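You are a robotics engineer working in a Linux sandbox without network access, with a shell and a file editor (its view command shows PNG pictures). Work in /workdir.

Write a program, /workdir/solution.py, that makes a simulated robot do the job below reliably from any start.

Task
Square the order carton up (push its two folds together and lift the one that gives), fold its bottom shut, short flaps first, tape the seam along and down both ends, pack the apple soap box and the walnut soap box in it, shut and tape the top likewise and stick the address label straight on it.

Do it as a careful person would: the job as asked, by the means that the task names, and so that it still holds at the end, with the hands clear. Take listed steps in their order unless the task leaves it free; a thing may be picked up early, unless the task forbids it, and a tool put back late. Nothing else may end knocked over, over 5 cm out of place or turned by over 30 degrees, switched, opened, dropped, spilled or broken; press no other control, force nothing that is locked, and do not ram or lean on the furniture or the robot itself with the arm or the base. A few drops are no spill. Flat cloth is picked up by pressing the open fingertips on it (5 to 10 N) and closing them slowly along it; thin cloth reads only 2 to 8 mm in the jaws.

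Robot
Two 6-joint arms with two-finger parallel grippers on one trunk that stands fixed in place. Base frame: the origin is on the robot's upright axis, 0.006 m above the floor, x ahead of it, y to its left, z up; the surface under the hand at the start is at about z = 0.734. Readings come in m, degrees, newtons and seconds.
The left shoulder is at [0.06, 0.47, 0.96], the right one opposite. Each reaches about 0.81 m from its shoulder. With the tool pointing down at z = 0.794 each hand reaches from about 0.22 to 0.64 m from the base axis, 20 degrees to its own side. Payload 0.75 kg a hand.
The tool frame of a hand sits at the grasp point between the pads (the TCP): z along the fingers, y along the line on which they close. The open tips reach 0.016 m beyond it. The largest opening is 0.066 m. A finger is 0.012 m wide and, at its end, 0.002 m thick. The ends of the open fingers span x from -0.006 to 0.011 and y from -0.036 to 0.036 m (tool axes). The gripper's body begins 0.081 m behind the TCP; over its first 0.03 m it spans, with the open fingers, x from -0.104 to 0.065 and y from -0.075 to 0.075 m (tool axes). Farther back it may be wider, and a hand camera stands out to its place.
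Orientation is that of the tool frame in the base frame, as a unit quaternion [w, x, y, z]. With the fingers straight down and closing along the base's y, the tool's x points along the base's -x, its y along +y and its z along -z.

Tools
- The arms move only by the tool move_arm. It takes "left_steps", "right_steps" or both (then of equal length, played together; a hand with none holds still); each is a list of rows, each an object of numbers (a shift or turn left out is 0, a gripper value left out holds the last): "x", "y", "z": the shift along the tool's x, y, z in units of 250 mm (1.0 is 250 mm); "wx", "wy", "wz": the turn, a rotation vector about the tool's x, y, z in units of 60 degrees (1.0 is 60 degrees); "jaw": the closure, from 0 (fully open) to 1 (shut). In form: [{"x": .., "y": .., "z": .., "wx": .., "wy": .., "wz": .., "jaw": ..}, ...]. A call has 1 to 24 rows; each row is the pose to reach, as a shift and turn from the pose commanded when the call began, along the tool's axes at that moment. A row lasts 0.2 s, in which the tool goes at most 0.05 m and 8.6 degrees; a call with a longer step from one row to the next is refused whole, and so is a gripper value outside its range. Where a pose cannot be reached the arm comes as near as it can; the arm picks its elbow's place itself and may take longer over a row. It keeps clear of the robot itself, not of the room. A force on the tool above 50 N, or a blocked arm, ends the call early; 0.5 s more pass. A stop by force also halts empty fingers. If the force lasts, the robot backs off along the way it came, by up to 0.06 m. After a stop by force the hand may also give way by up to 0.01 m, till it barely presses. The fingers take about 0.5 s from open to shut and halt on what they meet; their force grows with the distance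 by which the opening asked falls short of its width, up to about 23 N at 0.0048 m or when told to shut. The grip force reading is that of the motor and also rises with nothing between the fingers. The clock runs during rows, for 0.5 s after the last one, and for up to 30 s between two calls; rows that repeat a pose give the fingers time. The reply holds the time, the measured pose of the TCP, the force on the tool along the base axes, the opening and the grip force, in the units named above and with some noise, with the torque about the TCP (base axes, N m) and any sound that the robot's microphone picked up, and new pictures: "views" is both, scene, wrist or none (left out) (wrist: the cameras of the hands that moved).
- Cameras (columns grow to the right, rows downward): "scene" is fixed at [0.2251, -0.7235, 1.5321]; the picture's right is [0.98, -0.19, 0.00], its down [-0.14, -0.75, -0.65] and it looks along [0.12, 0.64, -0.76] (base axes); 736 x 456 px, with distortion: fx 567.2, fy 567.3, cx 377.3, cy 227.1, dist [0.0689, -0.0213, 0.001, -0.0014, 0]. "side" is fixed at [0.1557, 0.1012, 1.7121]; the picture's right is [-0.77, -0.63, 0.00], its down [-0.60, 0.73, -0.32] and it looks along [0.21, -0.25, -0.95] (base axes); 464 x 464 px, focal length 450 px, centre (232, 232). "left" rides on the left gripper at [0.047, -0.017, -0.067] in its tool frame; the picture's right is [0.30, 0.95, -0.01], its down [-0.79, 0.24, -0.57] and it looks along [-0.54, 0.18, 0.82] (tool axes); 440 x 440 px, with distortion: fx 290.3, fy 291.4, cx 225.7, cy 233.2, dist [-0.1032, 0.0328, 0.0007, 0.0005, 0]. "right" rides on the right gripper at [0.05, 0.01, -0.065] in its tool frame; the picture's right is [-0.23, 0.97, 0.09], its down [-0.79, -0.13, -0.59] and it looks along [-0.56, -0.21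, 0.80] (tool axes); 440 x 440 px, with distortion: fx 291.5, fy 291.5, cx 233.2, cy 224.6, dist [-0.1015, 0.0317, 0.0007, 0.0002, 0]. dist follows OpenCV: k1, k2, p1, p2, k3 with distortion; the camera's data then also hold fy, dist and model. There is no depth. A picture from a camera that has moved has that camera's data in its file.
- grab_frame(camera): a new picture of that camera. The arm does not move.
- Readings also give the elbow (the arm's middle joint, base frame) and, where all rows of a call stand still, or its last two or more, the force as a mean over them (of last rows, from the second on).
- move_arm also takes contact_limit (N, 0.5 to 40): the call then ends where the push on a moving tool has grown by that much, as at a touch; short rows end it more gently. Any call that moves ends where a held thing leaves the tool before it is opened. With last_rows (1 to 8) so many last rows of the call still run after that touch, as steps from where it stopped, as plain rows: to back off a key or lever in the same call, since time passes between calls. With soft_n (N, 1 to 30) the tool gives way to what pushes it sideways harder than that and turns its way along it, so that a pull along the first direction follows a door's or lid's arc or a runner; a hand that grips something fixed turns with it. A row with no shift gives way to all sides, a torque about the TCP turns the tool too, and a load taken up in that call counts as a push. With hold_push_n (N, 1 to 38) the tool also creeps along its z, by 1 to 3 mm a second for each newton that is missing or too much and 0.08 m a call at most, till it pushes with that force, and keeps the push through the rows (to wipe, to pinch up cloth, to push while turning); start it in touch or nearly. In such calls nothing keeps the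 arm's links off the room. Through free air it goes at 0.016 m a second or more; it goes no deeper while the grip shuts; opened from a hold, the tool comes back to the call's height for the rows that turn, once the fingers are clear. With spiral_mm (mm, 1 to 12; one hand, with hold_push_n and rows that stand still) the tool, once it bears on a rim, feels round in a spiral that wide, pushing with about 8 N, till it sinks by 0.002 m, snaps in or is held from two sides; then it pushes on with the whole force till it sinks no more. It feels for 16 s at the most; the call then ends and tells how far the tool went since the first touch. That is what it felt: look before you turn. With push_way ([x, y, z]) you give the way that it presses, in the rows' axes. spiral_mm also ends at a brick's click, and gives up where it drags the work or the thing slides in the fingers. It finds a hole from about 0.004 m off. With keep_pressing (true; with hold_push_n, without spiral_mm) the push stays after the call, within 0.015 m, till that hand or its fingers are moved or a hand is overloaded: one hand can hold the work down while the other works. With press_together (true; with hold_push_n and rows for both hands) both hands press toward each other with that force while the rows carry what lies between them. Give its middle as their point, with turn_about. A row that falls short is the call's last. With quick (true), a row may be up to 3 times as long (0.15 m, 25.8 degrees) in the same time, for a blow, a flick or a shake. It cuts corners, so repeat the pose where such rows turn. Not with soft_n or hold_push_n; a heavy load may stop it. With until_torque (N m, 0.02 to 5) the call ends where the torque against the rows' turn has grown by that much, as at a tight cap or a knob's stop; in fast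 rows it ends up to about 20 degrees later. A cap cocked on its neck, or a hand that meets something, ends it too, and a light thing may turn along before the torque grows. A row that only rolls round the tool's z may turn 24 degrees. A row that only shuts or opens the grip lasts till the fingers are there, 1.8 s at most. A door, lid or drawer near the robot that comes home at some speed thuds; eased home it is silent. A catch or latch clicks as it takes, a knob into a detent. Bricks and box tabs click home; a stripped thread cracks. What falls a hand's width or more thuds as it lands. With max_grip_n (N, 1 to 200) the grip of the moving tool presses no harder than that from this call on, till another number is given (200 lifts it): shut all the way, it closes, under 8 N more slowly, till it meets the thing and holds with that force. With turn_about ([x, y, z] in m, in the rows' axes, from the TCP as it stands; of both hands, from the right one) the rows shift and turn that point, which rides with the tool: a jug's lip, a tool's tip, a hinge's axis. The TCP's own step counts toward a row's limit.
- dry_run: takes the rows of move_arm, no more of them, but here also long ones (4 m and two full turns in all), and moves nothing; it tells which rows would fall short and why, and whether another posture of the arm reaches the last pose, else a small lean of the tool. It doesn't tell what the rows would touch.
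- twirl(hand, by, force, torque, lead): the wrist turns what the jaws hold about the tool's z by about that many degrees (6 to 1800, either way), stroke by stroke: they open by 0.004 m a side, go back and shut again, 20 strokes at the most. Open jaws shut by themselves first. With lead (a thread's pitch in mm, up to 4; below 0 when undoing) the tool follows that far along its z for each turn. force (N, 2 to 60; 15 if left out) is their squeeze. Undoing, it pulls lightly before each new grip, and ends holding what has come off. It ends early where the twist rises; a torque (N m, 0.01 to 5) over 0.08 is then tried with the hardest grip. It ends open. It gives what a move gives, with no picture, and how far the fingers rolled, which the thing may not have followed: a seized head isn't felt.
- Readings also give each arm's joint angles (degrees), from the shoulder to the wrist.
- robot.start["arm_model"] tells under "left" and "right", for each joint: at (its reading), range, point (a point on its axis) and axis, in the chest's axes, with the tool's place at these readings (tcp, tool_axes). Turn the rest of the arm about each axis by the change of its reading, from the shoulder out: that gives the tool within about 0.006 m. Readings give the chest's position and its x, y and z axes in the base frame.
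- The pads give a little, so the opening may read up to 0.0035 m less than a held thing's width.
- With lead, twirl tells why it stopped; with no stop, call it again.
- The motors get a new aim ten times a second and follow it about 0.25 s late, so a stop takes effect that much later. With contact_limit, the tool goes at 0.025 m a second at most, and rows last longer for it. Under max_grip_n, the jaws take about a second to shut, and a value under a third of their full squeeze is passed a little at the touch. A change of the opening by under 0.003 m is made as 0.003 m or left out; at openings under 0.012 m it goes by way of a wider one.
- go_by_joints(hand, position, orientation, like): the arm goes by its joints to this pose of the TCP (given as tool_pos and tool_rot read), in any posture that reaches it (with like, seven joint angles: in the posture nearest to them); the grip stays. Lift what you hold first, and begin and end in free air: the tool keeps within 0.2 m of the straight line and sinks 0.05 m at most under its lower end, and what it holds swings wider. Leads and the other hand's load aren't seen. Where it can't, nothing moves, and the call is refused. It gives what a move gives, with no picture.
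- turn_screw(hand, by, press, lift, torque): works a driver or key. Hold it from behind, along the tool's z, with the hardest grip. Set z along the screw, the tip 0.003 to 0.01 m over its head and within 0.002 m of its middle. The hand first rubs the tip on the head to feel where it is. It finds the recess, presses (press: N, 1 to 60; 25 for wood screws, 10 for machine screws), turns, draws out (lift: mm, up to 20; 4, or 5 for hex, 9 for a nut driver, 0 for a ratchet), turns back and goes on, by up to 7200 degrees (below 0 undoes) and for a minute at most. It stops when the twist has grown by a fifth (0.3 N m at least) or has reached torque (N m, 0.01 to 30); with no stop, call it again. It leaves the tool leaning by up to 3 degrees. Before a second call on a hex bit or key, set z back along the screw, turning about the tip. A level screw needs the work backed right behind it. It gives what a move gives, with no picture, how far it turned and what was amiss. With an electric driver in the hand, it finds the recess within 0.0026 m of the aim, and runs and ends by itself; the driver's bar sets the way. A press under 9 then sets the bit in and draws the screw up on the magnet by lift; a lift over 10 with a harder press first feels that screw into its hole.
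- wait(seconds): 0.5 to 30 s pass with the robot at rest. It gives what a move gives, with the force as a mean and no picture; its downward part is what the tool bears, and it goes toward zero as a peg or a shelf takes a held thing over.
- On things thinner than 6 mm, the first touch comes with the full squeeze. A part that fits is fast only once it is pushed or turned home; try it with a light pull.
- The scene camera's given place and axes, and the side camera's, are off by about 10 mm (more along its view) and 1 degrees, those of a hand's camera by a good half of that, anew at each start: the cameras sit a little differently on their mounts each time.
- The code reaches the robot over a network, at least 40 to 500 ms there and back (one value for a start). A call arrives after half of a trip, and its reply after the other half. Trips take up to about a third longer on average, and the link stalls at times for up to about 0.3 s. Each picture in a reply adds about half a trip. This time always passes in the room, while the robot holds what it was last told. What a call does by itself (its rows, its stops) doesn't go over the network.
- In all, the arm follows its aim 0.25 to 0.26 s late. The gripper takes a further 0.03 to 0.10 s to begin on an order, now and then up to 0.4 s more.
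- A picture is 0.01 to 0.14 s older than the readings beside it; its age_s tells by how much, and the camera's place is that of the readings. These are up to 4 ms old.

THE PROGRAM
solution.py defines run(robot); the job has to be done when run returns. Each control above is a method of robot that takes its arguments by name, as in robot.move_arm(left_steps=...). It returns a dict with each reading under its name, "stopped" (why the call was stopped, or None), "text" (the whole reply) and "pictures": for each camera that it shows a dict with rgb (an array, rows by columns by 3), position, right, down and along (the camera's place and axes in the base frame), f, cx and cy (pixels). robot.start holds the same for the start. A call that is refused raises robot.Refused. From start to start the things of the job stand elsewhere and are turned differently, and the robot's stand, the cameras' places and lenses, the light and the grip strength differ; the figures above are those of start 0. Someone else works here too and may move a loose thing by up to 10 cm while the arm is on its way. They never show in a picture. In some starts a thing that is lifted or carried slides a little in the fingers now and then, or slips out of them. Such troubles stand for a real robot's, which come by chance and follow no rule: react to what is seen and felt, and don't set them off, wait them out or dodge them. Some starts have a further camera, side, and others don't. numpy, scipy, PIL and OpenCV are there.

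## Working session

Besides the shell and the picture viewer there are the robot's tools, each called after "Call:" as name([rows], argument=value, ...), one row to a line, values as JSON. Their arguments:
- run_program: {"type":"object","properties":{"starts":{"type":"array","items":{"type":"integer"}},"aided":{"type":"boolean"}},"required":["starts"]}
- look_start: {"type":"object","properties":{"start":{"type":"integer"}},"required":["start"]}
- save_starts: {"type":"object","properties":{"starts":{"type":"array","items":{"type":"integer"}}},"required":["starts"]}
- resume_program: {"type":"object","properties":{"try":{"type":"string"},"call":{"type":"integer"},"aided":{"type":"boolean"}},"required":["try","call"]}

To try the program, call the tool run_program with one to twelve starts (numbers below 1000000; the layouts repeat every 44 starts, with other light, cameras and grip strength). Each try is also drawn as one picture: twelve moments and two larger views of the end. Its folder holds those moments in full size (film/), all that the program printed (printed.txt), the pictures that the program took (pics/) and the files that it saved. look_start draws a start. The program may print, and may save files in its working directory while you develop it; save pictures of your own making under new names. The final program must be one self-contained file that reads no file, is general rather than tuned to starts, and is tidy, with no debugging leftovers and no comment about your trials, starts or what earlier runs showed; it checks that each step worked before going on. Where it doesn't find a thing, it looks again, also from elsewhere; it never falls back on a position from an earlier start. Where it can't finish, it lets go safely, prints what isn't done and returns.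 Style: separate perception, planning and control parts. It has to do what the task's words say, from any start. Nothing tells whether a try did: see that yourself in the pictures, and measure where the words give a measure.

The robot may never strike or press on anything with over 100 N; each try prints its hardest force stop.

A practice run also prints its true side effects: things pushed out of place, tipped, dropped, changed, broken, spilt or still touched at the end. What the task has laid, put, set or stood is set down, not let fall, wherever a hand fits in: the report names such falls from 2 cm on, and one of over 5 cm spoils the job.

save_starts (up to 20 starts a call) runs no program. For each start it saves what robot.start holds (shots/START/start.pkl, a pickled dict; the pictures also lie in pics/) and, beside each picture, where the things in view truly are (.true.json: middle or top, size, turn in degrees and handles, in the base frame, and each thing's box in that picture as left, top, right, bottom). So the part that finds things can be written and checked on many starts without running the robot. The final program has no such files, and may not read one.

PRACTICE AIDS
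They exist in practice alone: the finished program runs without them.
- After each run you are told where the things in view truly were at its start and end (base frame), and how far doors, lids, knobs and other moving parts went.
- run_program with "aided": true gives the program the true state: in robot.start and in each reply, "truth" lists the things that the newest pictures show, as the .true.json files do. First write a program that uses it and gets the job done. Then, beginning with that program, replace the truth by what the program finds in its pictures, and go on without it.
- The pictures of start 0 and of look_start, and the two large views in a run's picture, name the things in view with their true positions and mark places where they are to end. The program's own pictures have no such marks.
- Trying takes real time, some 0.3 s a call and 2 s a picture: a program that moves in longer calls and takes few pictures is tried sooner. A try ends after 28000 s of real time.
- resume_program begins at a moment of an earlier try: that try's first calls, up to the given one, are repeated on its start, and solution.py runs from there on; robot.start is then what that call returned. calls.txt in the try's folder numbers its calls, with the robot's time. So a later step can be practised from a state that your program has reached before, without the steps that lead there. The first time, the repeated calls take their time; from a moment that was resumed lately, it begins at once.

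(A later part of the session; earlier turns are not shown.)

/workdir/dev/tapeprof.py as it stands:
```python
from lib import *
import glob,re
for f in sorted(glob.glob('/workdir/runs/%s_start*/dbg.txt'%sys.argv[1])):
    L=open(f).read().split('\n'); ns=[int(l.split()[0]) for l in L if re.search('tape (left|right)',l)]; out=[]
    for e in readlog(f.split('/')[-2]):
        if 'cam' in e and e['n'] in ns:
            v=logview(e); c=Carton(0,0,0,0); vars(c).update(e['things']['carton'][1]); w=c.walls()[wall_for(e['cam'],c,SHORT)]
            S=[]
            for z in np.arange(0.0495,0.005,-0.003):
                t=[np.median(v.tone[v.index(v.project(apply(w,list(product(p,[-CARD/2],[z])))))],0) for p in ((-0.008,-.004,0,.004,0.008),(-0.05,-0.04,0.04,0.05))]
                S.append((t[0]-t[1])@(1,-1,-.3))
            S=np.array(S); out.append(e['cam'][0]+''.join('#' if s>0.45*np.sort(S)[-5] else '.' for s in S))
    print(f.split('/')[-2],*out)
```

View /workdir/pics/m.png

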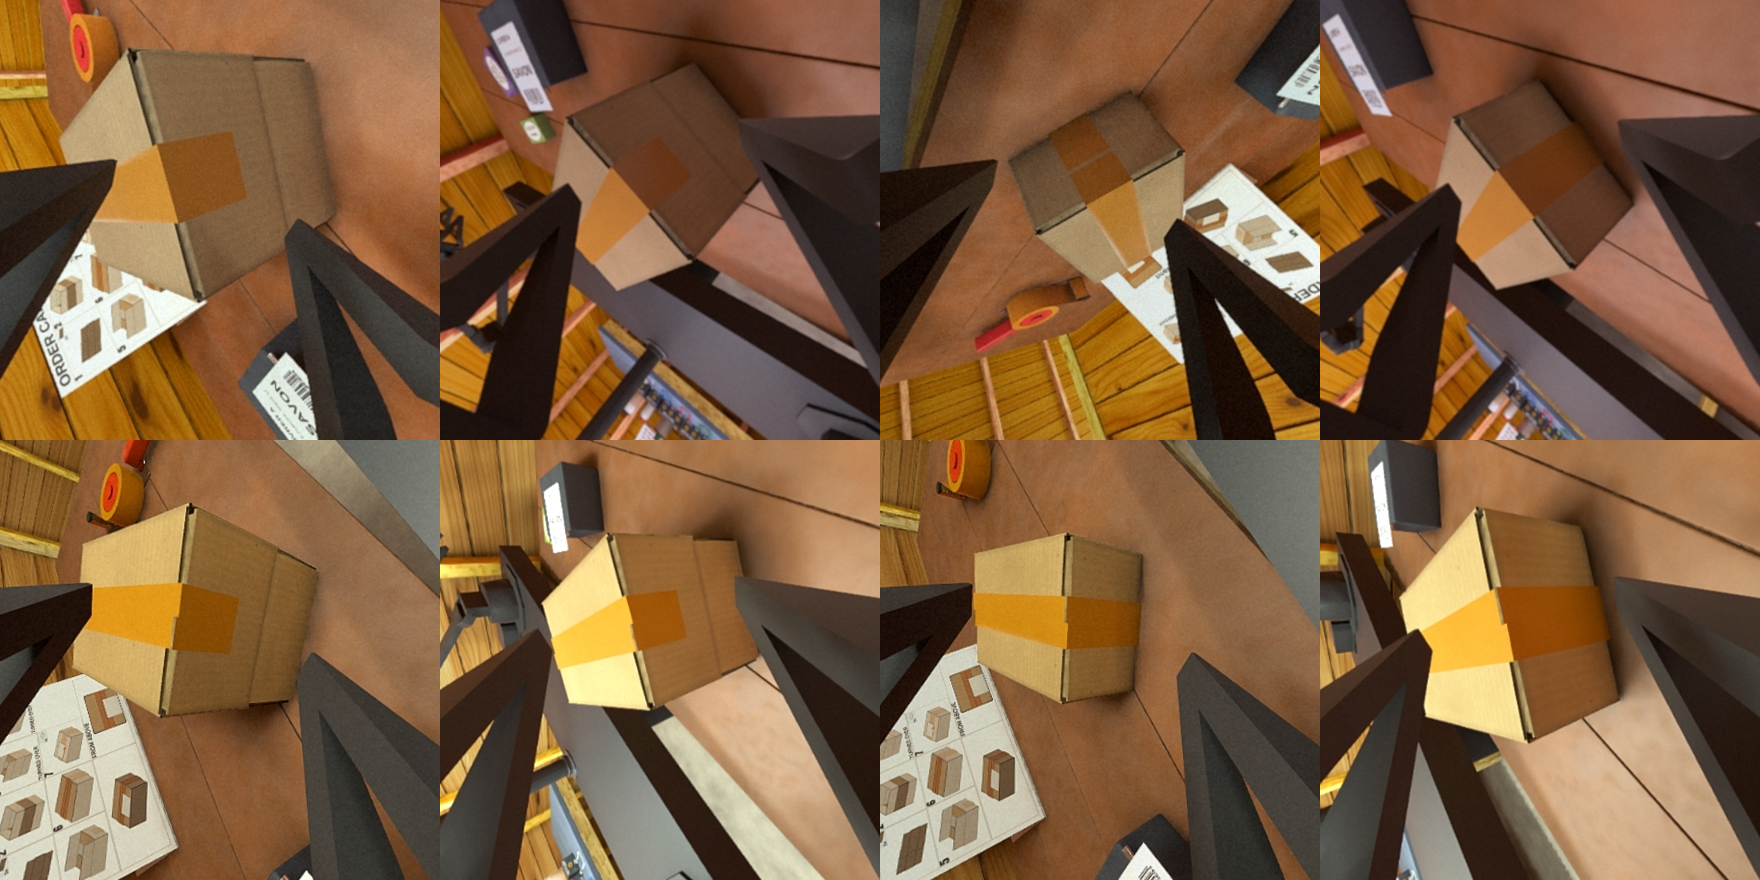

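Call:
run_program(starts=[2233,2234,2235,2236,2237,2238,2239,2240,2241], aided=true)

```text
start 2233: the program ran to its end; ended at 1346 s after 672 calls; force stops 0; side effects: none; picture: runs/128_start2233/film.png
truly, at the start (base frame, m): order carton middle [0.378, -0.112, 0.746], turned -81.0 degrees; apple soap box middle [0.326, 0.172, 0.759], turned -77.0 degrees; order carton inside top [0.334, -0.12, 0.823], turned -81.0 degrees; walnut soap box middle [0.519, 0.085, 0.759], turned 0.0 degrees; address label middle [0.641, 0.095, 0.819], turned -86.0 degrees; order carton left bottom flap middle [0.288, -0.092, 0.752], turned to 0.0 degrees (shut 90.0, open 0.0); order carton front bottom flap middle [0.29, -0.127, 0.746], turned to 0.0 degrees (shut 90.0, open 0.0); order carton left wall middle [0.372, -0.078, 0.752], turned to 2.0 degrees (shut 90.0, open 0.0); order carton back bottom flap middle [0.315, -0.275, 0.755], turned to 0.0 degrees (shut 90.0, open 0.0); order carton back wall middle [0.402, -0.26, 0.755], turned to 178.0 degrees (shut 90.0, open 0.0); order carton left top flap middle [0.456, -0.064, 0.752], turned to 0.0 degrees (shut 90.0, open 0.0); order carton front top flap middle [0.466, -0.098, 0.746], turned to 0.0 degrees (shut 90.0, open 0.0); order carton right bottom flap middle [0.324, -0.309, 0.748], turned to -0.0 degrees (shut 90.0, open 0.0); order carton right wall middle [0.408, -0.295, 0.748], turned to 2.0 degrees (shut 90.0, open 0.0); order carton back top flap middle [0.49, -0.246, 0.755], turned to 0.0 degrees (shut 90.0, open 0.0); order carton right top flap middle [0.492, -0.281, 0.748], turned to -0.0 degrees (shut 90.0, open 0.0)
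truly, at the end (base frame, m): order carton middle [0.466, -0.043, 0.796], turned -42.0 degrees; address label middle [0.41, -0.097, 0.849], turned -132.0 degrees; red tape gun middle [0.458, -0.509, 0.773], turned 3.0 degrees
truly, parts that move: order carton left bottom flap turns from 90 (shut) to 0 (open) degrees: 0 at the start, 0 to 155.7 on the way, 89.9 at the end; order carton front bottom flap turns from 90 (shut) to 0 (open) degrees: 0 at the start, 0 to 90.6 on the way, 90.2 at the end; order carton left wall turns from 90 (shut) to 0 (open) degrees: 2 at the start, 2 to 135 on the way, 89.1 at the end; order carton back bottom flap turns from 90 (shut) to 0 (open) degrees: 0 at the start, 0 to 90.6 on the way, 90.2 at the end; order carton back wall turns from 90 (shut) to 0 (open) degrees: 178 at the start, 45 to 178 on the way, 90.9 at the end; order carton left top flap turns from 90 (shut) to 0 (open) degrees: 0 at the start, 0 to 155.4 on the way, 96.6 at the end; order carton front top flap turns from 90 (shut) to 0 (open) degrees: 0 at the start, -0.9 to 90.8 on the way, 90.6 at the end; order carton right bottom flap turns from 90 (shut) to 0 (open) degrees: -0 at the start, -0 to 156.9 on the way, 89.8 at the end
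clock 1346 calls 672 cpu 142 MB 309

start 2234: the program ran to its end; ended at 1544 s after 736 calls; force stops 0; side effects: none; picture: runs/128_start2234/film.png
truly, at the start (base frame, m): order carton middle [0.388, -0.152, 0.75], turned -105.0 degrees; apple soap box middle [0.304, 0.133, 0.763], turned -35.0 degrees; order carton inside top [0.345, -0.141, 0.826], turned -105.0 degrees; walnut soap box middle [0.399, 0.07, 0.763], turned -142.0 degrees; address label middle [0.527, 0.114, 0.823], turned -94.0 degrees; label feeder middle [0.553, 0.113, 0.785], turned -94.0 degrees; order carton left wall middle [0.397, -0.119, 0.756], turned to 2.0 degrees (shut 90.0, open 0.0); order carton back wall middle [0.349, -0.297, 0.759], turned to 178.0 degrees (shut 90.0, open 0.0); order carton front bottom flap middle [0.302, -0.129, 0.75], turned to 0.0 degrees (shut 90.0, open 0.0); order carton left bottom flap middle [0.315, -0.097, 0.756], turned to 0.0 degrees (shut 90.0, open 0.0); order carton left top flap middle [0.479, -0.141, 0.756], turned to 0.0 degrees (shut 90.0, open 0.0); order carton front top flap middle [0.474, -0.176, 0.75], turned to 0.0 degrees (shut 90.0, open 0.0); order carton back bottom flap middle [0.263, -0.274, 0.759], turned to 0.0 degrees (shut 90.0, open 0.0); order carton back top flap middle [0.435, -0.32, 0.759], turned to 0.0 degrees (shut 90.0, open 0.0); red tape gun middle [0.365, -0.516, 0.777], turned -30.0 degrees; carton leaflet middle [0.746, -0.261, 0.881], turned -94.0 degrees
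truly, at the end (base frame, m): order carton middle [0.469, -0.04, 0.8], turned -41.0 degrees; address label middle [0.413, -0.094, 0.852], turned -133.0 degrees; red tape gun middle [0.363, -0.515, 0.777], turned -31.0 degrees
truly, parts that move: order carton left wall turns from 90 (shut) to 0 (open) degrees: 2 at the start, 2 to 135 on the way, 89.9 at the end; order carton back wall turns from 90 (shut) to 0 (open) degrees: 178 at the start, 45 to 178 on the way, 90.1 at the end; order carton front bottom flap turns from 90 (shut) to 0 (open) degrees: 0 at the start, -1.1 to 91.1 on the way, 90.3 at the end; order carton left bottom flap turns from 90 (shut) to 0 (open) degrees: 0 at the start, 0 to 155.3 on the way, 91.3 at the end; order carton left top flap turns from 90 (shut) to 0 (open) degrees: 0 at the start, 0 to 156 on the way, 99.3 at the end; order carton front top flap turns from 90 (shut) to 0 (open) degrees: 0 at the start, -0.5 to 91 on the way, 90.9 at the end; order carton back bottom flap turns from 90 (shut) to 0 (open) degrees: 0 at the start, -1.3 to 91 on the way, 90.3 at the end; order carton back top flap turns from 90 (shut) to 0 (open) degrees: 0 at the start, -1.3 to 91 on the way, 90.9 at the end
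clock 1544 calls 736 cpu 153 MB 307

start 2235: the program ran to its end; ended at 1439 s after 792 calls; force stops 0; side effects: none; picture: runs/128_start2235/film.png
truly, at the start (base frame, m): order carton middle [0.293, -0.004, 0.735], turned -70.0 degrees; apple soap box middle [0.355, 0.192, 0.748], turned -4.0 degrees; order carton inside top [0.251, -0.019, 0.811], turned -70.0 degrees; walnut soap box middle [0.402, 0.302, 0.748], turned 72.0 degrees; address label middle [0.494, 0.169, 0.808], turned -108.0 degrees; order carton front top flap middle [0.376, 0.026, 0.735], turned to 0.0 degrees (shut 90.0, open 0.0); order carton left top flap middle [0.361, 0.058, 0.741], turned to 0.0 degrees (shut 90.0, open 0.0); order carton left wall middle [0.281, 0.029, 0.741], turned to 2.0 degrees (shut 90.0, open 0.0); order carton back top flap middle [0.427, -0.115, 0.744], turned to 0.0 degrees (shut 90.0, open 0.0); order carton back wall middle [0.343, -0.145, 0.744], turned to 178.0 degrees (shut 90.0, open 0.0); order carton left bottom flap middle [0.201, 0.001, 0.741], turned to 0.0 degrees (shut 90.0, open 0.0); order carton front bottom flap middle [0.209, -0.034, 0.735], turned to 0.0 degrees (shut 90.0, open 0.0); label feeder middle [0.518, 0.16, 0.77], turned -108.0 degrees; order carton back bottom flap middle [0.259, -0.175, 0.744], turned to 0.0 degrees (shut 90.0, open 0.0); red tape gun middle [0.411, -0.398, 0.762], turned -10.0 degrees; carton leaflet middle [0.719, -0.236, 0.866], turned -98.0 degrees
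truly, at the end (base frame, m): order carton middle [0.463, -0.036, 0.785], turned -40.0 degrees; address label middle [0.41, -0.095, 0.838], turned -130.0 degrees; red tape gun middle [0.41, -0.401, 0.762], turned -10.0 degrees
truly, parts that move: order carton front top flap turns from 90 (shut) to 0 (open) degrees: 0 at the start, -0.9 to 90.4 on the way, 90.4 at the end; order carton left top flap turns from 90 (shut) to 0 (open) degrees: 0 at the start, 0 to 155.6 on the way, 92.5 at the end; order carton left wall turns from 90 (shut) to 0 (open) degrees: 2 at the start, 2 to 135 on the way, 87.6 at the end; order carton back top flap turns from 90 (shut) to 0 (open) degrees: 0 at the start, -0.9 to 90.5 on the way, 90.4 at the end; order carton back wall turns from 90 (shut) to 0 (open) degrees: 178 at the start, 45 to 178 on the way, 92.4 at the end; order carton left bottom flap turns from 90 (shut) to 0 (open) degrees: 0 at the start, 0 to 155.9 on the way, 89.9 at the end; order carton front bottom flap turns from 90 (shut) to 0 (open) degrees: 0 at the start, 0 to 90.4 on the way, 90.1 at the end; order carton back bottom flap turns from 90 (shut) to 0 (open) degrees: 0 at the start, 0 to 90.5 on the way, 90 at the end
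step 10 Trouble("the tape doesn't run off in one piece")
clock 1439 calls 792 cpu 162 MB 315

start 2236: the program ran to its end; ended at 1307 s after 710 calls; force stops 0; side effects: none; picture: runs/128_start2236/film.png
truly, at the start (base frame, m): order carton middle [0.471, -0.101, 0.744], turned -106.0 degrees; apple soap box middle [0.36, 0.147, 0.757], turned -54.0 degrees; order carton inside top [0.428, -0.089, 0.82], turned -106.0 degrees; walnut soap box middle [0.48, 0.194, 0.757], turned 95.0 degrees; address label middle [0.584, 0.182, 0.817], turned -89.0 degrees; label feeder middle [0.61, 0.182, 0.779], turned -89.0 degrees; order carton left bottom flap middle [0.399, -0.044, 0.75], turned to 0.0 degrees (shut 90.0, open 0.0); order carton front bottom flap middle [0.386, -0.077, 0.744], turned to 0.0 degrees (shut 90.0, open 0.0); order carton back bottom flap middle [0.346, -0.221, 0.753], turned to 0.0 degrees (shut 90.0, open 0.0); order carton left wall middle [0.481, -0.067, 0.75], turned to 2.0 degrees (shut 90.0, open 0.0); order carton right bottom flap middle [0.34, -0.256, 0.746], turned to -0.0 degrees (shut 90.0, open 0.0); order carton back wall middle [0.431, -0.245, 0.753], turned to 178.0 degrees (shut 90.0, open 0.0); order carton right wall middle [0.422, -0.279, 0.746], turned to 2.0 degrees (shut 90.0, open 0.0); order carton left top flap middle [0.563, -0.09, 0.75], turned to 0.0 degrees (shut 90.0, open 0.0); order carton front top flap middle [0.557, -0.124, 0.744], turned to 0.0 degrees (shut 90.0, open 0.0); order carton back top flap middle [0.517, -0.269, 0.753], turned to 0.0 degrees (shut 90.0, open 0.0)
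truly, at the end (base frame, m): order carton middle [0.461, -0.044, 0.794], turned -40.0 degrees; address label middle [0.412, -0.102, 0.847], turned -130.0 degrees; red tape gun middle [0.505, -0.489, 0.771], turned -13.0 degrees
truly, parts that move: order carton left bottom flap turns from 90 (shut) to 0 (open) degrees: 0 at the start, 0 to 155.9 on the way, 89.9 at the end; order carton front bottom flap turns from 90 (shut) to 0 (open) degrees: 0 at the start, 0 to 90.4 on the way, 90.1 at the end; order carton back bottom flap turns from 90 (shut) to 0 (open) degrees: 0 at the start, 0 to 90.4 on the way, 90.1 at the end; order carton left wall turns from 90 (shut) to 0 (open) degrees: 2 at the start, 2 to 135 on the way, 87.5 at the end; order carton right bottom flap turns from 90 (shut) to 0 (open) degrees: -0 at the start, -0 to 156.6 on the way, 89.8 at the end; order carton back wall turns from 90 (shut) to 0 (open) degrees: 178 at the start, 45 to 178 on the way, 92.5 at the end; order carton right wall turns from 90 (shut) to 0 (open) degrees: 2 at the start, 2 to 135 on the way, 87.5 at the end; order carton left top flap turns from 90 (shut) to 0 (open) degrees: 0 at the start, 0 to 155.6 on the way, 92.7 at the end
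clock 1307 calls 710 cpu 155 MB 312

start 2237: the program ran to its end; ended at 1656 s after 735 calls; force stops 0; side effects: none; picture: runs/128_start2237/film.png
truly, at the start (base frame, m): order carton middle [0.399, -0.072, 0.746], turned -81.0 degrees; apple soap box middle [0.257, 0.317, 0.76], turned -96.0 degrees; order carton inside top [0.355, -0.08, 0.823], turned -81.0 degrees; walnut soap box middle [0.368, 0.15, 0.76], turned 61.0 degrees; address label middle [0.504, 0.252, 0.82], turned -81.0 degrees; order carton left bottom flap middle [0.31, -0.051, 0.753], turned to 0.0 degrees (shut 90.0, open 0.0); order carton front bottom flap middle [0.312, -0.087, 0.746], turned to 0.0 degrees (shut 90.0, open 0.0); order carton left wall middle [0.394, -0.038, 0.753], turned to 2.0 degrees (shut 90.0, open 0.0); order carton back bottom flap middle [0.336, -0.235, 0.756], turned to 0.0 degrees (shut 90.0, open 0.0); order carton left top flap middle [0.478, -0.024, 0.753], turned to 0.0 degrees (shut 90.0, open 0.0); label feeder middle [0.53, 0.256, 0.782], turned -81.0 degrees; order carton front top flap middle [0.487, -0.058, 0.746], turned to 0.0 degrees (shut 90.0, open 0.0); order carton back wall middle [0.423, -0.22, 0.756], turned to 178.0 degrees (shut 90.0, open 0.0); order carton right bottom flap middle [0.345, -0.269, 0.749], turned to -0.0 degrees (shut 90.0, open 0.0); order carton right wall middle [0.429, -0.255, 0.749], turned to 2.0 degrees (shut 90.0, open 0.0); order carton back top flap middle [0.511, -0.206, 0.756], turned to 0.0 degrees (shut 90.0, open 0.0)
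truly, at the end (base frame, m): order carton middle [0.464, -0.041, 0.797], turned -41.0 degrees; address label middle [0.414, -0.102, 0.849], turned -132.0 degrees; red tape gun middle [0.43, -0.472, 0.774], turned 76.0 degrees; label feeder middle [0.53, 0.256, 0.782], turned -81.0 degrees
truly, parts that move: order carton left bottom flap turns from 90 (shut) to 0 (open) degrees: 0 at the start, 0 to 155.8 on the way, 89.7 at the end; order carton front bottom flap turns from 90 (shut) to 0 (open) degrees: 0 at the start, 0 to 90.4 on the way, 90 at the end; order carton left wall turns from 90 (shut) to 0 (open) degrees: 2 at the start, 2 to 135 on the way, 87.5 at the end; order carton back bottom flap turns from 90 (shut) to 0 (open) degrees: 0 at the start, 0 to 90.5 on the way, 90 at the end; order carton left top flap turns from 90 (shut) to 0 (open) degrees: 0 at the start, 0 to 155.5 on the way, 93.4 at the end; order carton front top flap turns from 90 (shut) to 0 (open) degrees: 0 at the start, -1.1 to 90.4 on the way, 90.4 at the end; order carton back wall turns from 90 (shut) to 0 (open) degrees: 178 at the start, 45 to 178 on the way, 92.5 at the end; order carton right bottom flap turns from 90 (shut) to 0 (open) degrees: -0 at the start, -0 to 156.2 on the way, 89.7 at the end
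clock 1656 calls 735 cpu 153 MB 313

start 2238: the program ran to its end; ended at 1422 s after 764 calls; force stops 0; side effects: none; picture: runs/128_start2238/film.png
truly, at the start (base frame, m): order carton middle [0.424, -0.113, 0.749], turned -72.0 degrees; apple soap box middle [0.468, 0.195, 0.763], turned 90.0 degrees; order carton inside top [0.381, -0.127, 0.826], turned -72.0 degrees; walnut soap box middle [0.422, 0.086, 0.763], turned 150.0 degrees; address label middle [0.584, 0.19, 0.823], turned -104.0 degrees; order carton left bottom flap middle [0.332, -0.107, 0.756], turned to 0.0 degrees (shut 90.0, open 0.0); order carton front bottom flap middle [0.339, -0.141, 0.749], turned to 0.0 degrees (shut 90.0, open 0.0); order carton left wall middle [0.413, -0.08, 0.756], turned to 2.0 degrees (shut 90.0, open 0.0); order carton left top flap middle [0.493, -0.053, 0.756], turned to 0.0 degrees (shut 90.0, open 0.0); order carton front top flap middle [0.508, -0.085, 0.749], turned to 0.0 degrees (shut 90.0, open 0.0); order carton back bottom flap middle [0.387, -0.284, 0.758], turned to 0.0 degrees (shut 90.0, open 0.0); order carton back wall middle [0.471, -0.256, 0.758], turned to 178.0 degrees (shut 90.0, open 0.0); order carton back top flap middle [0.555, -0.228, 0.758], turned to 0.0 degrees (shut 90.0, open 0.0); label feeder middle [0.61, 0.184, 0.785], turned -104.0 degrees
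truly, at the end (base frame, m): order carton middle [0.466, -0.052, 0.8], turned -42.0 degrees; address label middle [0.412, -0.103, 0.852], turned -132.0 degrees
truly, parts that move: order carton left bottom flap turns from 90 (shut) to 0 (open) degrees: 0 at the start, 0 to 155.9 on the way, 89.9 at the end; order carton front bottom flap turns from 90 (shut) to 0 (open) degrees: 0 at the start, 0 to 90.8 on the way, 90.2 at the end; order carton left wall turns from 90 (shut) to 0 (open) degrees: 2 at the start, 2 to 135 on the way, 89.9 at the end; order carton left top flap turns from 90 (shut) to 0 (open) degrees: 0 at the start, 0 to 143.1 on the way, 97.3 at the end; order carton front top flap turns from 90 (shut) to 0 (open) degrees: 0 at the start, -0.5 to 90.9 on the way, 90.8 at the end; order carton back bottom flap turns from 90 (shut) to 0 (open) degrees: 0 at the start, 0 to 90.8 on the way, 90.2 at the end; order carton back wall turns from 90 (shut) to 0 (open) degrees: 178 at the start, 45 to 178 on the way, 90.1 at the end; order carton back top flap turns from 90 (shut) to 0 (open) degrees: 0 at the start, -0.3 to 91 on the way, 90.8 at the end
clock 1422 calls 764 cpu 175 MB 326

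start 2239: the program ran to its end; ended at 1327 s after 746 calls; force stops 0; side effects: none; picture: runs/128_start2239/film.png
truly, at the start (base frame, m): order carton middle [0.439, -0.172, 0.749], turned -74.0 degrees; apple soap box middle [0.378, 0.035, 0.762], turned -166.0 degrees; order carton inside top [0.396, -0.185, 0.825], turned -74.0 degrees; walnut soap box middle [0.439, 0.233, 0.762], turned -179.0 degrees; address label middle [0.57, 0.098, 0.822], turned -89.0 degrees; order carton left bottom flap middle [0.347, -0.163, 0.755], turned to 0.0 degrees (shut 90.0, open 0.0); order carton front bottom flap middle [0.353, -0.197, 0.749], turned to 0.0 degrees (shut 90.0, open 0.0); order carton left wall middle [0.429, -0.138, 0.755], turned to 2.0 degrees (shut 90.0, open 0.0); order carton back bottom flap middle [0.396, -0.341, 0.758], turned to 0.0 degrees (shut 90.0, open 0.0); order carton back wall middle [0.481, -0.316, 0.758], turned to 178.0 degrees (shut 90.0, open 0.0); order carton left top flap middle [0.51, -0.114, 0.755], turned to 0.0 degrees (shut 90.0, open 0.0); order carton front top flap middle [0.524, -0.147, 0.749], turned to 0.0 degrees (shut 90.0, open 0.0); order carton back top flap middle [0.566, -0.291, 0.758], turned to 0.0 degrees (shut 90.0, open 0.0); label feeder middle [0.596, 0.098, 0.784], turned -89.0 degrees; red tape gun middle [0.478, -0.548, 0.776], turned 27.0 degrees
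truly, at the end (base frame, m): order carton middle [0.448, -0.053, 0.799], turned -39.0 degrees; address label middle [0.399, -0.11, 0.852], turned -132.0 degrees; red tape gun middle [0.477, -0.546, 0.776], turned 27.0 degrees; order carton back wall middle [0.357, -0.177, 0.799], turned to 92.6 degrees (shut 90.0, open 0.0)
truly, parts that move: order carton left bottom flap turns from 90 (shut) to 0 (open) degrees: 0 at the start, 0 to 156.2 on the way, 89.9 at the end; order carton front bottom flap turns from 90 (shut) to 0 (open) degrees: 0 at the start, 0 to 90.4 on the way, 90.2 at the end; order carton left wall turns from 90 (shut) to 0 (open) degrees: 2 at the start, 2 to 135 on the way, 87.4 at the end; order carton back bottom flap turns from 90 (shut) to 0 (open) degrees: 0 at the start, 0 to 90.4 on the way, 90.2 at the end; order carton back wall turns from 90 (shut) to 0 (open) degrees: 178 at the start, 45 to 178 on the way, 92.6 at the end; order carton left top flap turns from 90 (shut) to 0 (open) degrees: 0 at the start, 0 to 155.4 on the way, 92.3 at the end; order carton front top flap turns from 90 (shut) to 0 (open) degrees: 0 at the start, -0.2 to 90.4 on the way, 90.4 at the end; order carton back top flap turns from 90 (shut) to 0 (open) degrees: 0 at the start, -0.7 to 90.6 on the way, 90.4 at the end
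clock 1327 calls 746 cpu 160 MB 309

start 2240: the program ran to its end; ended at 1428 s after 819 calls; force stops 0; side effects: none; picture: runs/128_start2240/film.png
truly, at the start (base frame, m): order carton middle [0.44, -0.145, 0.74], turned -86.0 degrees; apple soap box middle [0.445, 0.239, 0.753], turned -30.0 degrees; order carton inside top [0.396, -0.149, 0.816], turned -86.0 degrees; walnut soap box middle [0.329, 0.029, 0.753], turned -58.0 degrees; address label middle [0.565, 0.134, 0.813], turned -74.0 degrees; order carton left bottom flap middle [0.353, -0.117, 0.746], turned to 0.0 degrees (shut 90.0, open 0.0); order carton front bottom flap middle [0.352, -0.152, 0.74], turned to 0.0 degrees (shut 90.0, open 0.0); order carton left wall middle [0.438, -0.11, 0.746], turned to 2.0 degrees (shut 90.0, open 0.0); order carton back bottom flap middle [0.363, -0.301, 0.749], turned to 0.0 degrees (shut 90.0, open 0.0); order carton left top flap middle [0.522, -0.104, 0.746], turned to 0.0 degrees (shut 90.0, open 0.0); order carton back wall middle [0.452, -0.295, 0.749], turned to 178.0 degrees (shut 90.0, open 0.0); order carton front top flap middle [0.529, -0.138, 0.74], turned to 0.0 degrees (shut 90.0, open 0.0); order carton right bottom flap middle [0.37, -0.336, 0.742], turned to -0.0 degrees (shut 90.0, open 0.0); label feeder middle [0.59, 0.142, 0.775], turned -74.0 degrees; order carton right wall middle [0.454, -0.33, 0.742], turned to 2.0 degrees (shut 90.0, open 0.0); order carton back top flap middle [0.54, -0.288, 0.749], turned to 0.0 degrees (shut 90.0, open 0.0)
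truly, at the end (base frame, m): order carton middle [0.465, -0.042, 0.79], turned -40.0 degrees; address label middle [0.415, -0.098, 0.843], turned -130.0 degrees; red tape gun middle [0.414, -0.487, 0.767], turned -39.0 degrees
truly, parts that move: order carton left bottom flap turns from 90 (shut) to 0 (open) degrees: 0 at the start, 0 to 155.7 on the way, 89.9 at the end; order carton front bottom flap turns from 90 (shut) to 0 (open) degrees: 0 at the start, 0 to 90.4 on the way, 90.1 at the end; order carton left wall turns from 90 (shut) to 0 (open) degrees: 2 at the start, 2 to 135 on the way, 87.4 at the end; order carton back bottom flap turns from 90 (shut) to 0 (open) degrees: 0 at the start, 0 to 90.5 on the way, 90.1 at the end; order carton left top flap turns from 90 (shut) to 0 (open) degrees: 0 at the start, 0 to 155.5 on the way, 92.6 at the end; order carton back wall turns from 90 (shut) to 0 (open) degrees: 178 at the start, 45 to 178 on the way, 92.6 at the end; order carton front top flap turns from 90 (shut) to 0 (open) degrees: 0 at the start, -2.7 to 90.4 on the way, 90.4 at the end; order carton right bottom flap turns from 90 (shut) to 0 (open) degrees: -0 at the start, -0 to 156.4 on the way, 89.7 at the end
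step 1 Trouble("the left arm doesn't reach")
step 1 Trouble("the left arm doesn't reach")
step 1 Trouble("the left arm doesn't reach")
clock 1428 calls 819 cpu 187 MB 323

start 2241: the program ran to its end; ended at 1366 s after 811 calls; force stops 0; side effects: none; picture: runs/128_start2241/film.png
truly, at the start (base frame, m): order carton middle [0.358, -0.139, 0.737], turned -78.0 degrees; apple soap box middle [0.308, 0.104, 0.75], turned -136.0 degrees; order carton inside top [0.314, -0.148, 0.814], turned -78.0 degrees; walnut soap box middle [0.247, 0.213, 0.75], turned 41.0 degrees; address label middle [0.48, 0.109, 0.811], turned -81.0 degrees; order carton left wall middle [0.35, -0.104, 0.744], turned to 2.0 degrees (shut 90.0, open 0.0); order carton left bottom flap middle [0.267, -0.122, 0.744], turned to 0.0 degrees (shut 90.0, open 0.0); label feeder middle [0.506, 0.114, 0.773], turned -81.0 degrees; order carton front bottom flap middle [0.271, -0.157, 0.737], turned to 0.0 degrees (shut 90.0, open 0.0); order carton left top flap middle [0.433, -0.087, 0.744], turned to 0.0 degrees (shut 90.0, open 0.0); order carton front top flap middle [0.444, -0.12, 0.737], turned to 0.0 degrees (shut 90.0, open 0.0); order carton back wall middle [0.388, -0.285, 0.746], turned to 178.0 degrees (shut 90.0, open 0.0); order carton back bottom flap middle [0.301, -0.304, 0.746], turned to 0.0 degrees (shut 90.0, open 0.0); order carton back top flap middle [0.475, -0.267, 0.746], turned to 0.0 degrees (shut 90.0, open 0.0)
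truly, at the end (base frame, m): order carton middle [0.457, -0.042, 0.788], turned -38.0 degrees; address label middle [0.406, -0.098, 0.84], turned -127.0 degrees; red tape gun middle [0.45, -0.484, 0.764], turned 54.0 degrees
truly, parts that move: order carton left wall turns from 90 (shut) to 0 (open) degrees: 2 at the start, 2 to 135 on the way, 87.4 at the end; order carton left bottom flap turns from 90 (shut) to 0 (open) degrees: 0 at the start, 0 to 155.6 on the way, 89.9 at the end; order carton front bottom flap turns from 90 (shut) to 0 (open) degrees: 0 at the start, 0 to 90.4 on the way, 90.2 at the end; order carton left top flap turns from 90 (shut) to 0 (open) degrees: 0 at the start, 0 to 155.6 on the way, 92.8 at the end; order carton front top flap turns from 90 (shut) to 0 (open) degrees: 0 at the start, 0 to 90.4 on the way, 90.4 at the end; order carton back wall turns from 90 (shut) to 0 (open) degrees: 178 at the start, 45 to 178 on the way, 92.6 at the end; order carton back bottom flap turns from 90 (shut) to 0 (open) degrees: 0 at the start, 0 to 90.4 on the way, 90.2 at the end; order carton back top flap turns from 90 (shut) to 0 (open) degrees: 0 at the start, -0.4 to 90.4 on the way, 90.3 at the end
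step 1 Trouble('no way to move the walnut')
step 8 Trouble('stopped in row 8 (left hand): the held thing left the tool; the commanded pose is now the m
clock 1366 calls 811 cpu 187 MB 309
```

```bash
cd /workdir; (cd dev; python tapeprof.py 128); grep -c "come loose" runs/128*/dbg.txt | tr '\n' ' '; echo; grep -B6 -A3 TROUBLE runs/128_start2235/dbg.txt | cut -c1-160; echo; grep -B5 -A1 TROUBLE runs/128_start2240/dbg.txt | cut -c1-200; echo;  grep -B5 -A1 TROUBLE runs/128_start2241/dbg.txt | cut -c1-200
```

```text
128_start2233 l############### r############### l############### r###############
128_start2234 l############### r############### l############### r###############
128_start2235 l############### r############### l############### r###############
128_start2236 l############### r############### l############### r###############
128_start2237 l############### r############### l############### r###############
128_start2238 l############### r############### l############### r###############
128_start2239 l############### r############### l############### r###############
128_start2240 l############### r############### l############### r###############
128_start2241 l############### r############### l############### r###############
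runs/128_start2233/dbg.txt:0 runs/128_start2234/dbg.txt:0 runs/128_start2235/dbg.txt:0 runs/128_start2236/dbg.txt:0 runs/128_start2237/dbg.txt:0 runs/128_start2238/dbg.txt:0 runs/128_start2239/dbg.txt:0 runs/128_start2240/dbg.txt:0 runs/128_start2241/dbg.txt:0 
595 1065s   true middle [ 5.  0. -6.]
595 1065s hold the flaps down {'along': 0.065, 'aside': 0, 'lean': 37, 'swing': 0, 'roll': -1} 0.3
599 1069s   see carton {'x': 0.418, 'y': -0.104, 'yaw': 138.9, 'table': 0.733, 'below': 90.0, 'corner': 93.0, 'flap0': 53.2, 'flap1': 89.5, 'flap2': 53.4, 'flap
607 1078s   see carton {'x': 0.417, 'y': -0.101, 'yaw': 139.7, 'table': 0.733, 'below': 90.0, 'corner': 92.4, 'flap0': 87.7, 'flap1': 89.4, 'flap2': 95.1, 'flap
611 1083s !  rip, snap, rip, snap, rip
612 1092s   roller 1 [-89.  20.  -5.] behind -0.01 pull 1.2
612 1092s TROUBLE Trouble("the tape doesn't run off in one piece") ['shut', 'tape', 'roll']
614 1092s   >>  Kbf=90 Ktf=90 ftf=90 ltf=92 lw=88 rbf=90 rtf=96 ('order ca', [0.464, -0.038, 0.785], -40.0, 90)
615 1092s !  rip
621 1107s !  snap

59 136s CK 1
59 136s ===== 1 make room
59 136s plan [np.float64(1.223142386635724), np.float64(1.83172349540594), np.float64(1.8257104692959043)] [ 0.38  -0.123] -87.0
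59 136s move the apple {'hand': 'left', 'side': 1, 'lean': 0, 'height': 0.008, 'tilt': 0, 'turn': 0, 'along': 0} 0.547
63 170s   see apple {'x': 0.442, 'y': 0.241, 'yaw': -32.4, 'table': 0.739} agr [(0.66, 82), (0.79, 39), (0.55, 67)] res 0.79 err [-3.  2.  1.] -2.4
63 170s TROUBLE Trouble("the left arm doesn't reach") ['make_room', 'tidy', 'shift', 'reach', 'start', 'play']
65 170s   >>   ('order ca', [0.44, -0.145, 0.74], -86.0, 0)
--
74 177s   see gun {'x': 0.413, 'y': -0.481, 'yaw': -36.9, 'table': 0.739} agr [(0.79, 76), (0.78, 165)] res 0.82 err [-2.  6.  1.] 0.1
76 177s   see walnut {'x': 0.327, 'y': 0.029, 'yaw': -57.2, 'table': 0.739} agr [(0.79, 96), (0.72, 96)] res 0.74 err [-2.  0.  1.] 0.8
78 177s   see apple {'x': 0.442, 'y': 0.243, 'yaw': -28.8, 'table': 0.739} agr [(0.76, 96), (0.76, 80)] res 0.78 err [-3.  4.  1.] 1.2
78 177s move the apple {'hand': 'left', 'side': 1, 'lean': 0, 'height': 0.008, 'tilt': 0, 'turn': 0, 'along': 0} 0.544
82 186s   see apple {'x': 0.442, 'y': 0.241, 'yaw': -31.7, 'table': 0.739} agr [(0.68, 82), (0.78, 40), (0.62, 67)] res 0.79 err [-3.  2.  1.] -1.7
82 186s TROUBLE Trouble("the left arm doesn't reach") ['recover', 'tidy', 'shift', 'reach', 'start', 'play']
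84 186s   >>  
--
93 194s   see gun {'x': 0.413, 'y': -0.481, 'yaw': -36.9, 'table': 0.739} agr [(0.76, 76), (0.76, 165)] res 0.81 err [-2.  6.  1.] 0.1
95 194s   see walnut {'x': 0.327, 'y': 0.032, 'yaw': -57.2, 'table': 0.739} agr [(0.78, 96), (0.72, 96)] res 0.75 err [-2.  3.  1.] 0.8
97 194s   see apple {'x': 0.441, 'y': 0.241, 'yaw': -28.7, 'table': 0.739} agr [(0.77, 96), (0.79, 80)] res 0.79 err [-4.  2.  1.] 1.3
97 194s move the apple {'hand': 'left', 'side': 1, 'lean': 0, 'height': 0.008, 'tilt': 0, 'turn': 0, 'along': 0} 0.547
101 203s   see apple {'x': 0.442, 'y': 0.241, 'yaw': -32.1, 'table': 0.739} agr [(0.65, 83), (0.79, 40), (0.57, 67)] res 0.78 err [-3.  2.  1.] -2.1
101 203s TROUBLE Trouble("the left arm doesn't reach") ['recover', 'tidy', 'shift', 'reach', 'start', 'play']
103 203s   >>  

57 132s move the walnut {'hand': 'left', 'side': 1, 'lean': 35, 'height': 0.008, 'tilt': 0, 'turn': 0, 'along': 0.022} 1.574
61 165s   see walnut {'x': 0.262, 'y': 0.215, 'yaw': 41.0, 'table': 0.736} agr [(0.07, 27), (0.79, 49), (0.07, 52)] res 0.33 err [-41. -12.   1.] -1.0
61 165s   see walnut {'x': 0.308, 'y': 0.105, 'yaw': 44.3, 'table': 0.736} agr [(0.77, 80), (0.52, 15), (0.97, 11)] res 0.00 err [   5. -122.    1.] 2.3
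67 174s   see walnut {'x': 0.33, 'y': 0.233, 'yaw': 44.0, 'table': 0.736} agr [(0.91, 50), (0.76, 96), (0.71, 84)] res 0.75 err [1. 0. 1.] 0.0
67 174s WHY move the walnut [('l finger-apple p0', 1)]
67 174s TROUBLE Trouble('no way to move the walnut') ['make_room', 'tidy', 'shift', 'reach', 'choose', 'choose']
69 174s   >>   ('order ca', [0.358, -0.139, 0.737], -78.0, 0)
--
475 833s CK 8
475 833s ===== 8 pack the walnut soap box
475 833s take the walnut {'end': 180} 0.18
479 837s   see walnut {'x': 0.321, 'y': 0.309, 'yaw': 44.7, 'table': 0.736} agr [(0.7, 49), (0.56, 53), (0.74, 33)] res 0.65 err [-0.  0.  1.] 0.7
488 847s ! stopped in row 8 (left hand): the held thing left the tool; the commanded pose is now the measured one 
488 850s TROUBLE Trouble('stopped in row 8 (left hand): the held thing left the tool; the commanded pose is now the measured one') ['pack', 'take', 'play', 'follow', 'send']
490 850s   >>  Kbf=90 fbf=90 lbf=90 lw=87 rbf=90 ('order ca', [0.414, 0.006, 0.788], -73.0, 90)
```

```bash
cd /workdir && cat src/70_control.py
```

```text
# ======================================================================================
# Control
# ======================================================================================

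ROW_NAMES, ROW_UNITS = ("x", "y", "z", "wx", "wy", "wz"), np.repeat([0.25, np.pi / 3], 3)


class Arms:
    """Moves the arms along planned paths, making up for the friction and softness of their joints."""

    stuck = ()  # hands and the postures in which their motions have failed

    def __init__(self, robot, models):
        self.robot, self.reading, self.models = robot, robot.start, models
        self.aim = {hand: self.read_pose(hand) for hand in HANDS}  # the pose last commanded
        self.goal = {hand: self.joints(hand) for hand in HANDS}  # the posture that it should bring about
        self.gap = dict.fromkeys(HANDS, OPEN)
        self.force = dict.fromkeys(HANDS, np.zeros(3))
        self.load = dict.fromkeys(HANDS, Boxes())  # what is carried, in the tool's frame, from its heavy middle to its working end
        self.weight = dict.fromkeys(HANDS, 0.0)
        self.sense = dict.fromkeys(HANDS, np.zeros(6))  # which way each joint last moved
        self.trim = dict.fromkeys(HANDS, np.zeros((2, 6)))  # the lag beyond the model's, for either sense
        self.heard = ""

    def read_pose(self, hand):
        return pose(self.reading[hand + "_tool_pos"], Rotation.from_quat(np.roll(self.reading[hand + "_tool_rot"], -1)).as_matrix())

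    def joints(self, hand):
        return np.radians(np.delete(self.reading[hand + "_joint angles"], 2))

    def opening(self, hand):
        return self.reading[hand + "_finger_gap"]

    def flipped(self, hand):
        """Is the wrist bent backward?"""
        return (self.goal[hand] + self.models[hand].offsets)[4] < 0

    def give(self, hand, q, force):
        """How far the joints give when the hand bears its load and pushes with this force."""
        if not len(self.load[hand].half):
            return self.models[hand].give(q, force)
        middle, end = self.load[hand].T[[0, -1], :3, 3]
        return self.models[hand].give(q, self.weight[hand] * UP, middle) + self.models[hand].give(q, force, end)

    def posture(self, hand):
        """The joint readings, less what the joints give unseen under load."""
        return self.joints(hand) - FLEX * self.give(hand, self.joints(hand), self.force[hand])

    def pose(self, hand):
        """Where the tool truly is."""
        return self.models[hand].forward(self.posture(hand))

    def target(self, hand):
        """Where the tool is meant to be."""
        return self.models[hand].forward(self.goal[hand])

    def spread(self, dimensions=3):
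        """How much farther apart the hands are than they are meant to be, in space or seen from above."""
        return np.subtract(*(np.linalg.norm((T("left") - T("right"))[:dimensions, 3]) for T in (self.pose, self.target)))

    def boxes(self, hand):
        return self.models[hand].boxes(self.joints(hand), self.opening(hand), load=self.load[hand])

    def free(self, hand):
        return not len(self.load[hand].half) and not self.force[hand].any()

    def astray(self, hand):
        """Is the arm far from the posture that is meant?"""
        return effort(self.pose(hand), self.target(hand), 0.09, 25) > 1 or self.joints(hand)[4] * self.goal[hand][4] < -0.02

    def restate(self, hand):
        """Command the aim outright, if the robot will have it, so that the rows that follow count from a known pose."""
        T, like = self.aim[hand], np.insert(np.degrees(self.goal[hand]), 2, 0)
        try:
            self.reading = self.robot.go_by_joints(hand=hand, position=T[:3, 3].tolist(), like=like.tolist(),
                                                   orientation=np.roll(Rotation.from_matrix(T[:3, :3]).as_quat(), 1).tolist())
        except self.robot.Refused:
            return False
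        return True

    def command(self, hand, q, force, sense):
        """The pose to command so that the arm takes the posture q while the fingertips push with the force."""
        model = self.models[hand]
        trim = (self.trim[hand] * (1 + np.outer([-1, 1], sense))).sum(0) / 2
        q = np.clip(q + (1 + FLEX) * self.give(hand, q, force) - model.lag(q, sense) - trim, *(LIMITS + [0.01, -0.01]).T)
        return Arm(hand).forward(np.maximum(q, [-9, -9, 0.36, -9, -9, -9]))

    def follow(self, tracks, **options):
        """Play a track of (posture, opening, force) for each of the given hands."""
        hands, rows = list(tracks), []
        last = [(self.aim[hand], self.goal[hand], self.sense[hand]) for hand in hands]
        for states in zip(*tracks.values()):
            senses = [np.clip(sense + (q - goal) / 0.003, -1, 1) for (q, _, _), (_, goal, sense) in zip(states, last)]
            aims = np.array([self.command(hand, q, force, sense) for hand, (q, _, force), sense in zip(hands, states, senses)])
            rows.append((aims, states, senses))
            last = [(aim, q, sense) for aim, (q, _, _), sense in zip(aims, states, senses)]
        while rows:
            before = [np.array([self.aim[hand] for hand in hands])] + [row[0] for row in rows]
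            rows = [(aims, *row[1:]) for start, row in zip(before, rows) for aims in steps(start, row[0], 0.049, 8.5)]
            rows = rows[self.send(hands, rows[:24], **options):]

    def send(self, hands, rows, **call):
        """One call of move_arm; gives how many of the rows were played."""
        for k, hand in enumerate(hands):
            moves = twist(inverse(self.aim[hand]) @ np.array([aims[k] for aims, _, _ in rows])) / ROW_UNITS
            call[hand + "_steps"] = [dict(zip(ROW_NAMES, move), jaw=float(np.clip(1 - states[k][1] / OPEN, 0, 1)))
                                     for move, (_, states, _) in zip(moves.tolist(), rows)]
        self.reading = self.robot.move_arm(**call)
        self.heard += str(self.reading.get("heard"))
        stopped, cut_short = self.reading["stopped"], re.search(r"(?:stopped in|the arm can:) row (\d+)", self.reading["text"])
        played = min(max(int(cut_short.group(1)), 1), len(rows)) if cut_short else len(rows)
        for hand, aim, state, sense in zip(hands, *rows[played - 1]):
            self.aim[hand], self.sense[hand] = self.read_pose(hand) if stopped else aim, sense
            self.goal[hand], self.gap[hand], self.force[hand] = state
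        if stopped:
            trouble = stopped if "left the tool" not in stopped or any(len(self.load[hand].half) for hand in hands) else None
        elif cut_short:  # where the wrist is straight, rows can get stuck, but the joints can go on
            D("! short", [self.goal[hand][4] for hand in hands])  #D
            passed = any(abs(self.goal[hand][4]) < 0.3 for hand in hands) and all(self.restate(hand) for hand in hands)
            trouble = None if passed else "a pose is out of reach"
        else:
            trouble = "an arm is not where it should be" if any(self.astray(hand) for hand in hands) else None
        if trouble:
            for hand in hands:
                self.stuck += ((hand, self.joints(hand)),) * ("left the tool" not in trouble)
                self.aim[hand], self.goal[hand], self.force[hand] = self.read_pose(hand), self.joints(hand), np.zeros(3)
            raise Trouble(trouble)
        return played - bool(stopped)

    def travel(self, hand, path, gap, speeds):
        """Go along a path in joint space, each stretch at its share of the full speed, starting and ending softly."""
        T = Arm(hand).forward(path)
        work = np.maximum(effort(T[:-1], T[1:], 0.044, 7.7), np.degrees(abs(np.diff(path, axis=0))).max(1) / 12) / speeds
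        count = int(work.sum()) + 3
        pace = np.minimum(np.minimum(np.arange(count) + 1, count - np.arange(count)), 3)
        marks = np.cumsum(pace) / pace.sum() * work.sum()
        rows = np.transpose([np.interp(marks, np.r_[0, np.cumsum(work)], joint) for joint in path.T])
        self.trim[hand] = self.trim[hand] * (count < 5)
        gaps = np.where(joint_distance(rows, path[-1]) <= joint_distance(rows, path[0]) + 0.01, gap, self.gap[hand])
        self.follow({hand: [(q, opening, np.zeros(3)) for q, opening in zip(rows, gaps)]})

    def play(self, motion, *phases, back=False):
        """Play a motion, or some phases of it, from where the hands are."""
        tracks = {hand: [] for hand in motion.hands}
        T, force, gap = (np.array([now(hand) for hand in motion.hands]) for now in (self.target, self.force.get, self.gap.get))
        for key in motion.keys[::-1 if back else 1]:
            if key.phase in phases or not phases:
                way = steps(T, key.T, key.step, key.turn, key.rows)
                for part, poses in zip(np.arange(1, len(way) + 1) / len(way), way):
                    for hand, at, push, opening in zip(motion.hands, poses, force + part * (key.force - force),
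                                                       gap + part * (key.gap - gap)):
                        q = self.models[hand].backward(at, self.flipped(hand))
                        if headroom(q) < -3:
                            raise Trouble(f"the {hand} arm doesn't reach")
                        tracks[hand].append((q, opening, push))
                T, force, gap = key.T, key.force, key.gap
        self.follow(tracks)

    def here(self, hands, **how):
        """A motion that begins where the hands are."""
        hands = (hands,) if isinstance(hands, str) else hands
        return Motion(hands, *([now(hand) for hand in hands] for now in (self.target, self.gap.get)),
                      force=[self.force[hand] for hand in hands], **how)

    def true_up(self, hands, tolerance=0.0012):
        """In free air: correct the command till the joints read as they should."""
        for _ in range(3):
            astray = [hand for hand in hands if effort(self.pose(hand), self.target(hand), tolerance, 1) > 1]
            for hand in astray:
                off, sense = np.clip(self.posture(hand) - self.goal[hand], -0.07, 0.07), self.sense[hand]
                self.trim[hand] = self.trim[hand] + off * np.clip(1 + 0.6 * np.outer([-1, 1], sense), 0, 1)
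                self.sense[hand] = np.where(abs(off) > 0.002, -np.sign(off), sense)
            if astray:
                self.follow({hand: [(self.goal[hand], self.gap[hand], self.force[hand])] for hand in astray})

    def catch_up(self, hands):
        """Aim as much farther on as the table's drag has held the hands back."""
        wanted = np.array([self.target(hand) for hand in hands])
        for _ in range(2):
            self.play(self.here(hands).by((wanted - [self.pose(hand) for hand in hands])[:, :3, 3] * [1, 1, 0], step=0.008))

    def start(self, motion):
        """From close by, come exactly to where a motion begins."""
        self.play(Motion(motion.hands, motion.keys[0].T, motion.keys[0].gap))
        self.true_up(motion.hands)

    def grip(self, hand, force=200):
        self.follow({hand: [(self.goal[hand], 0.0, self.force[hand])] * 6}, max_grip_n=force)

    def carry(self, hand, load, weight):
        self.load[hand], self.weight[hand] = load, weight

    def release(self, hand, gap=OPEN):
        self.load[hand] = Boxes()
        self.follow({hand: [(self.goal[hand], gap, self.force[hand])] * 3}, max_grip_n=200)

    def wait(self, seconds):
        self.reading = self.robot.wait(seconds=seconds)
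```

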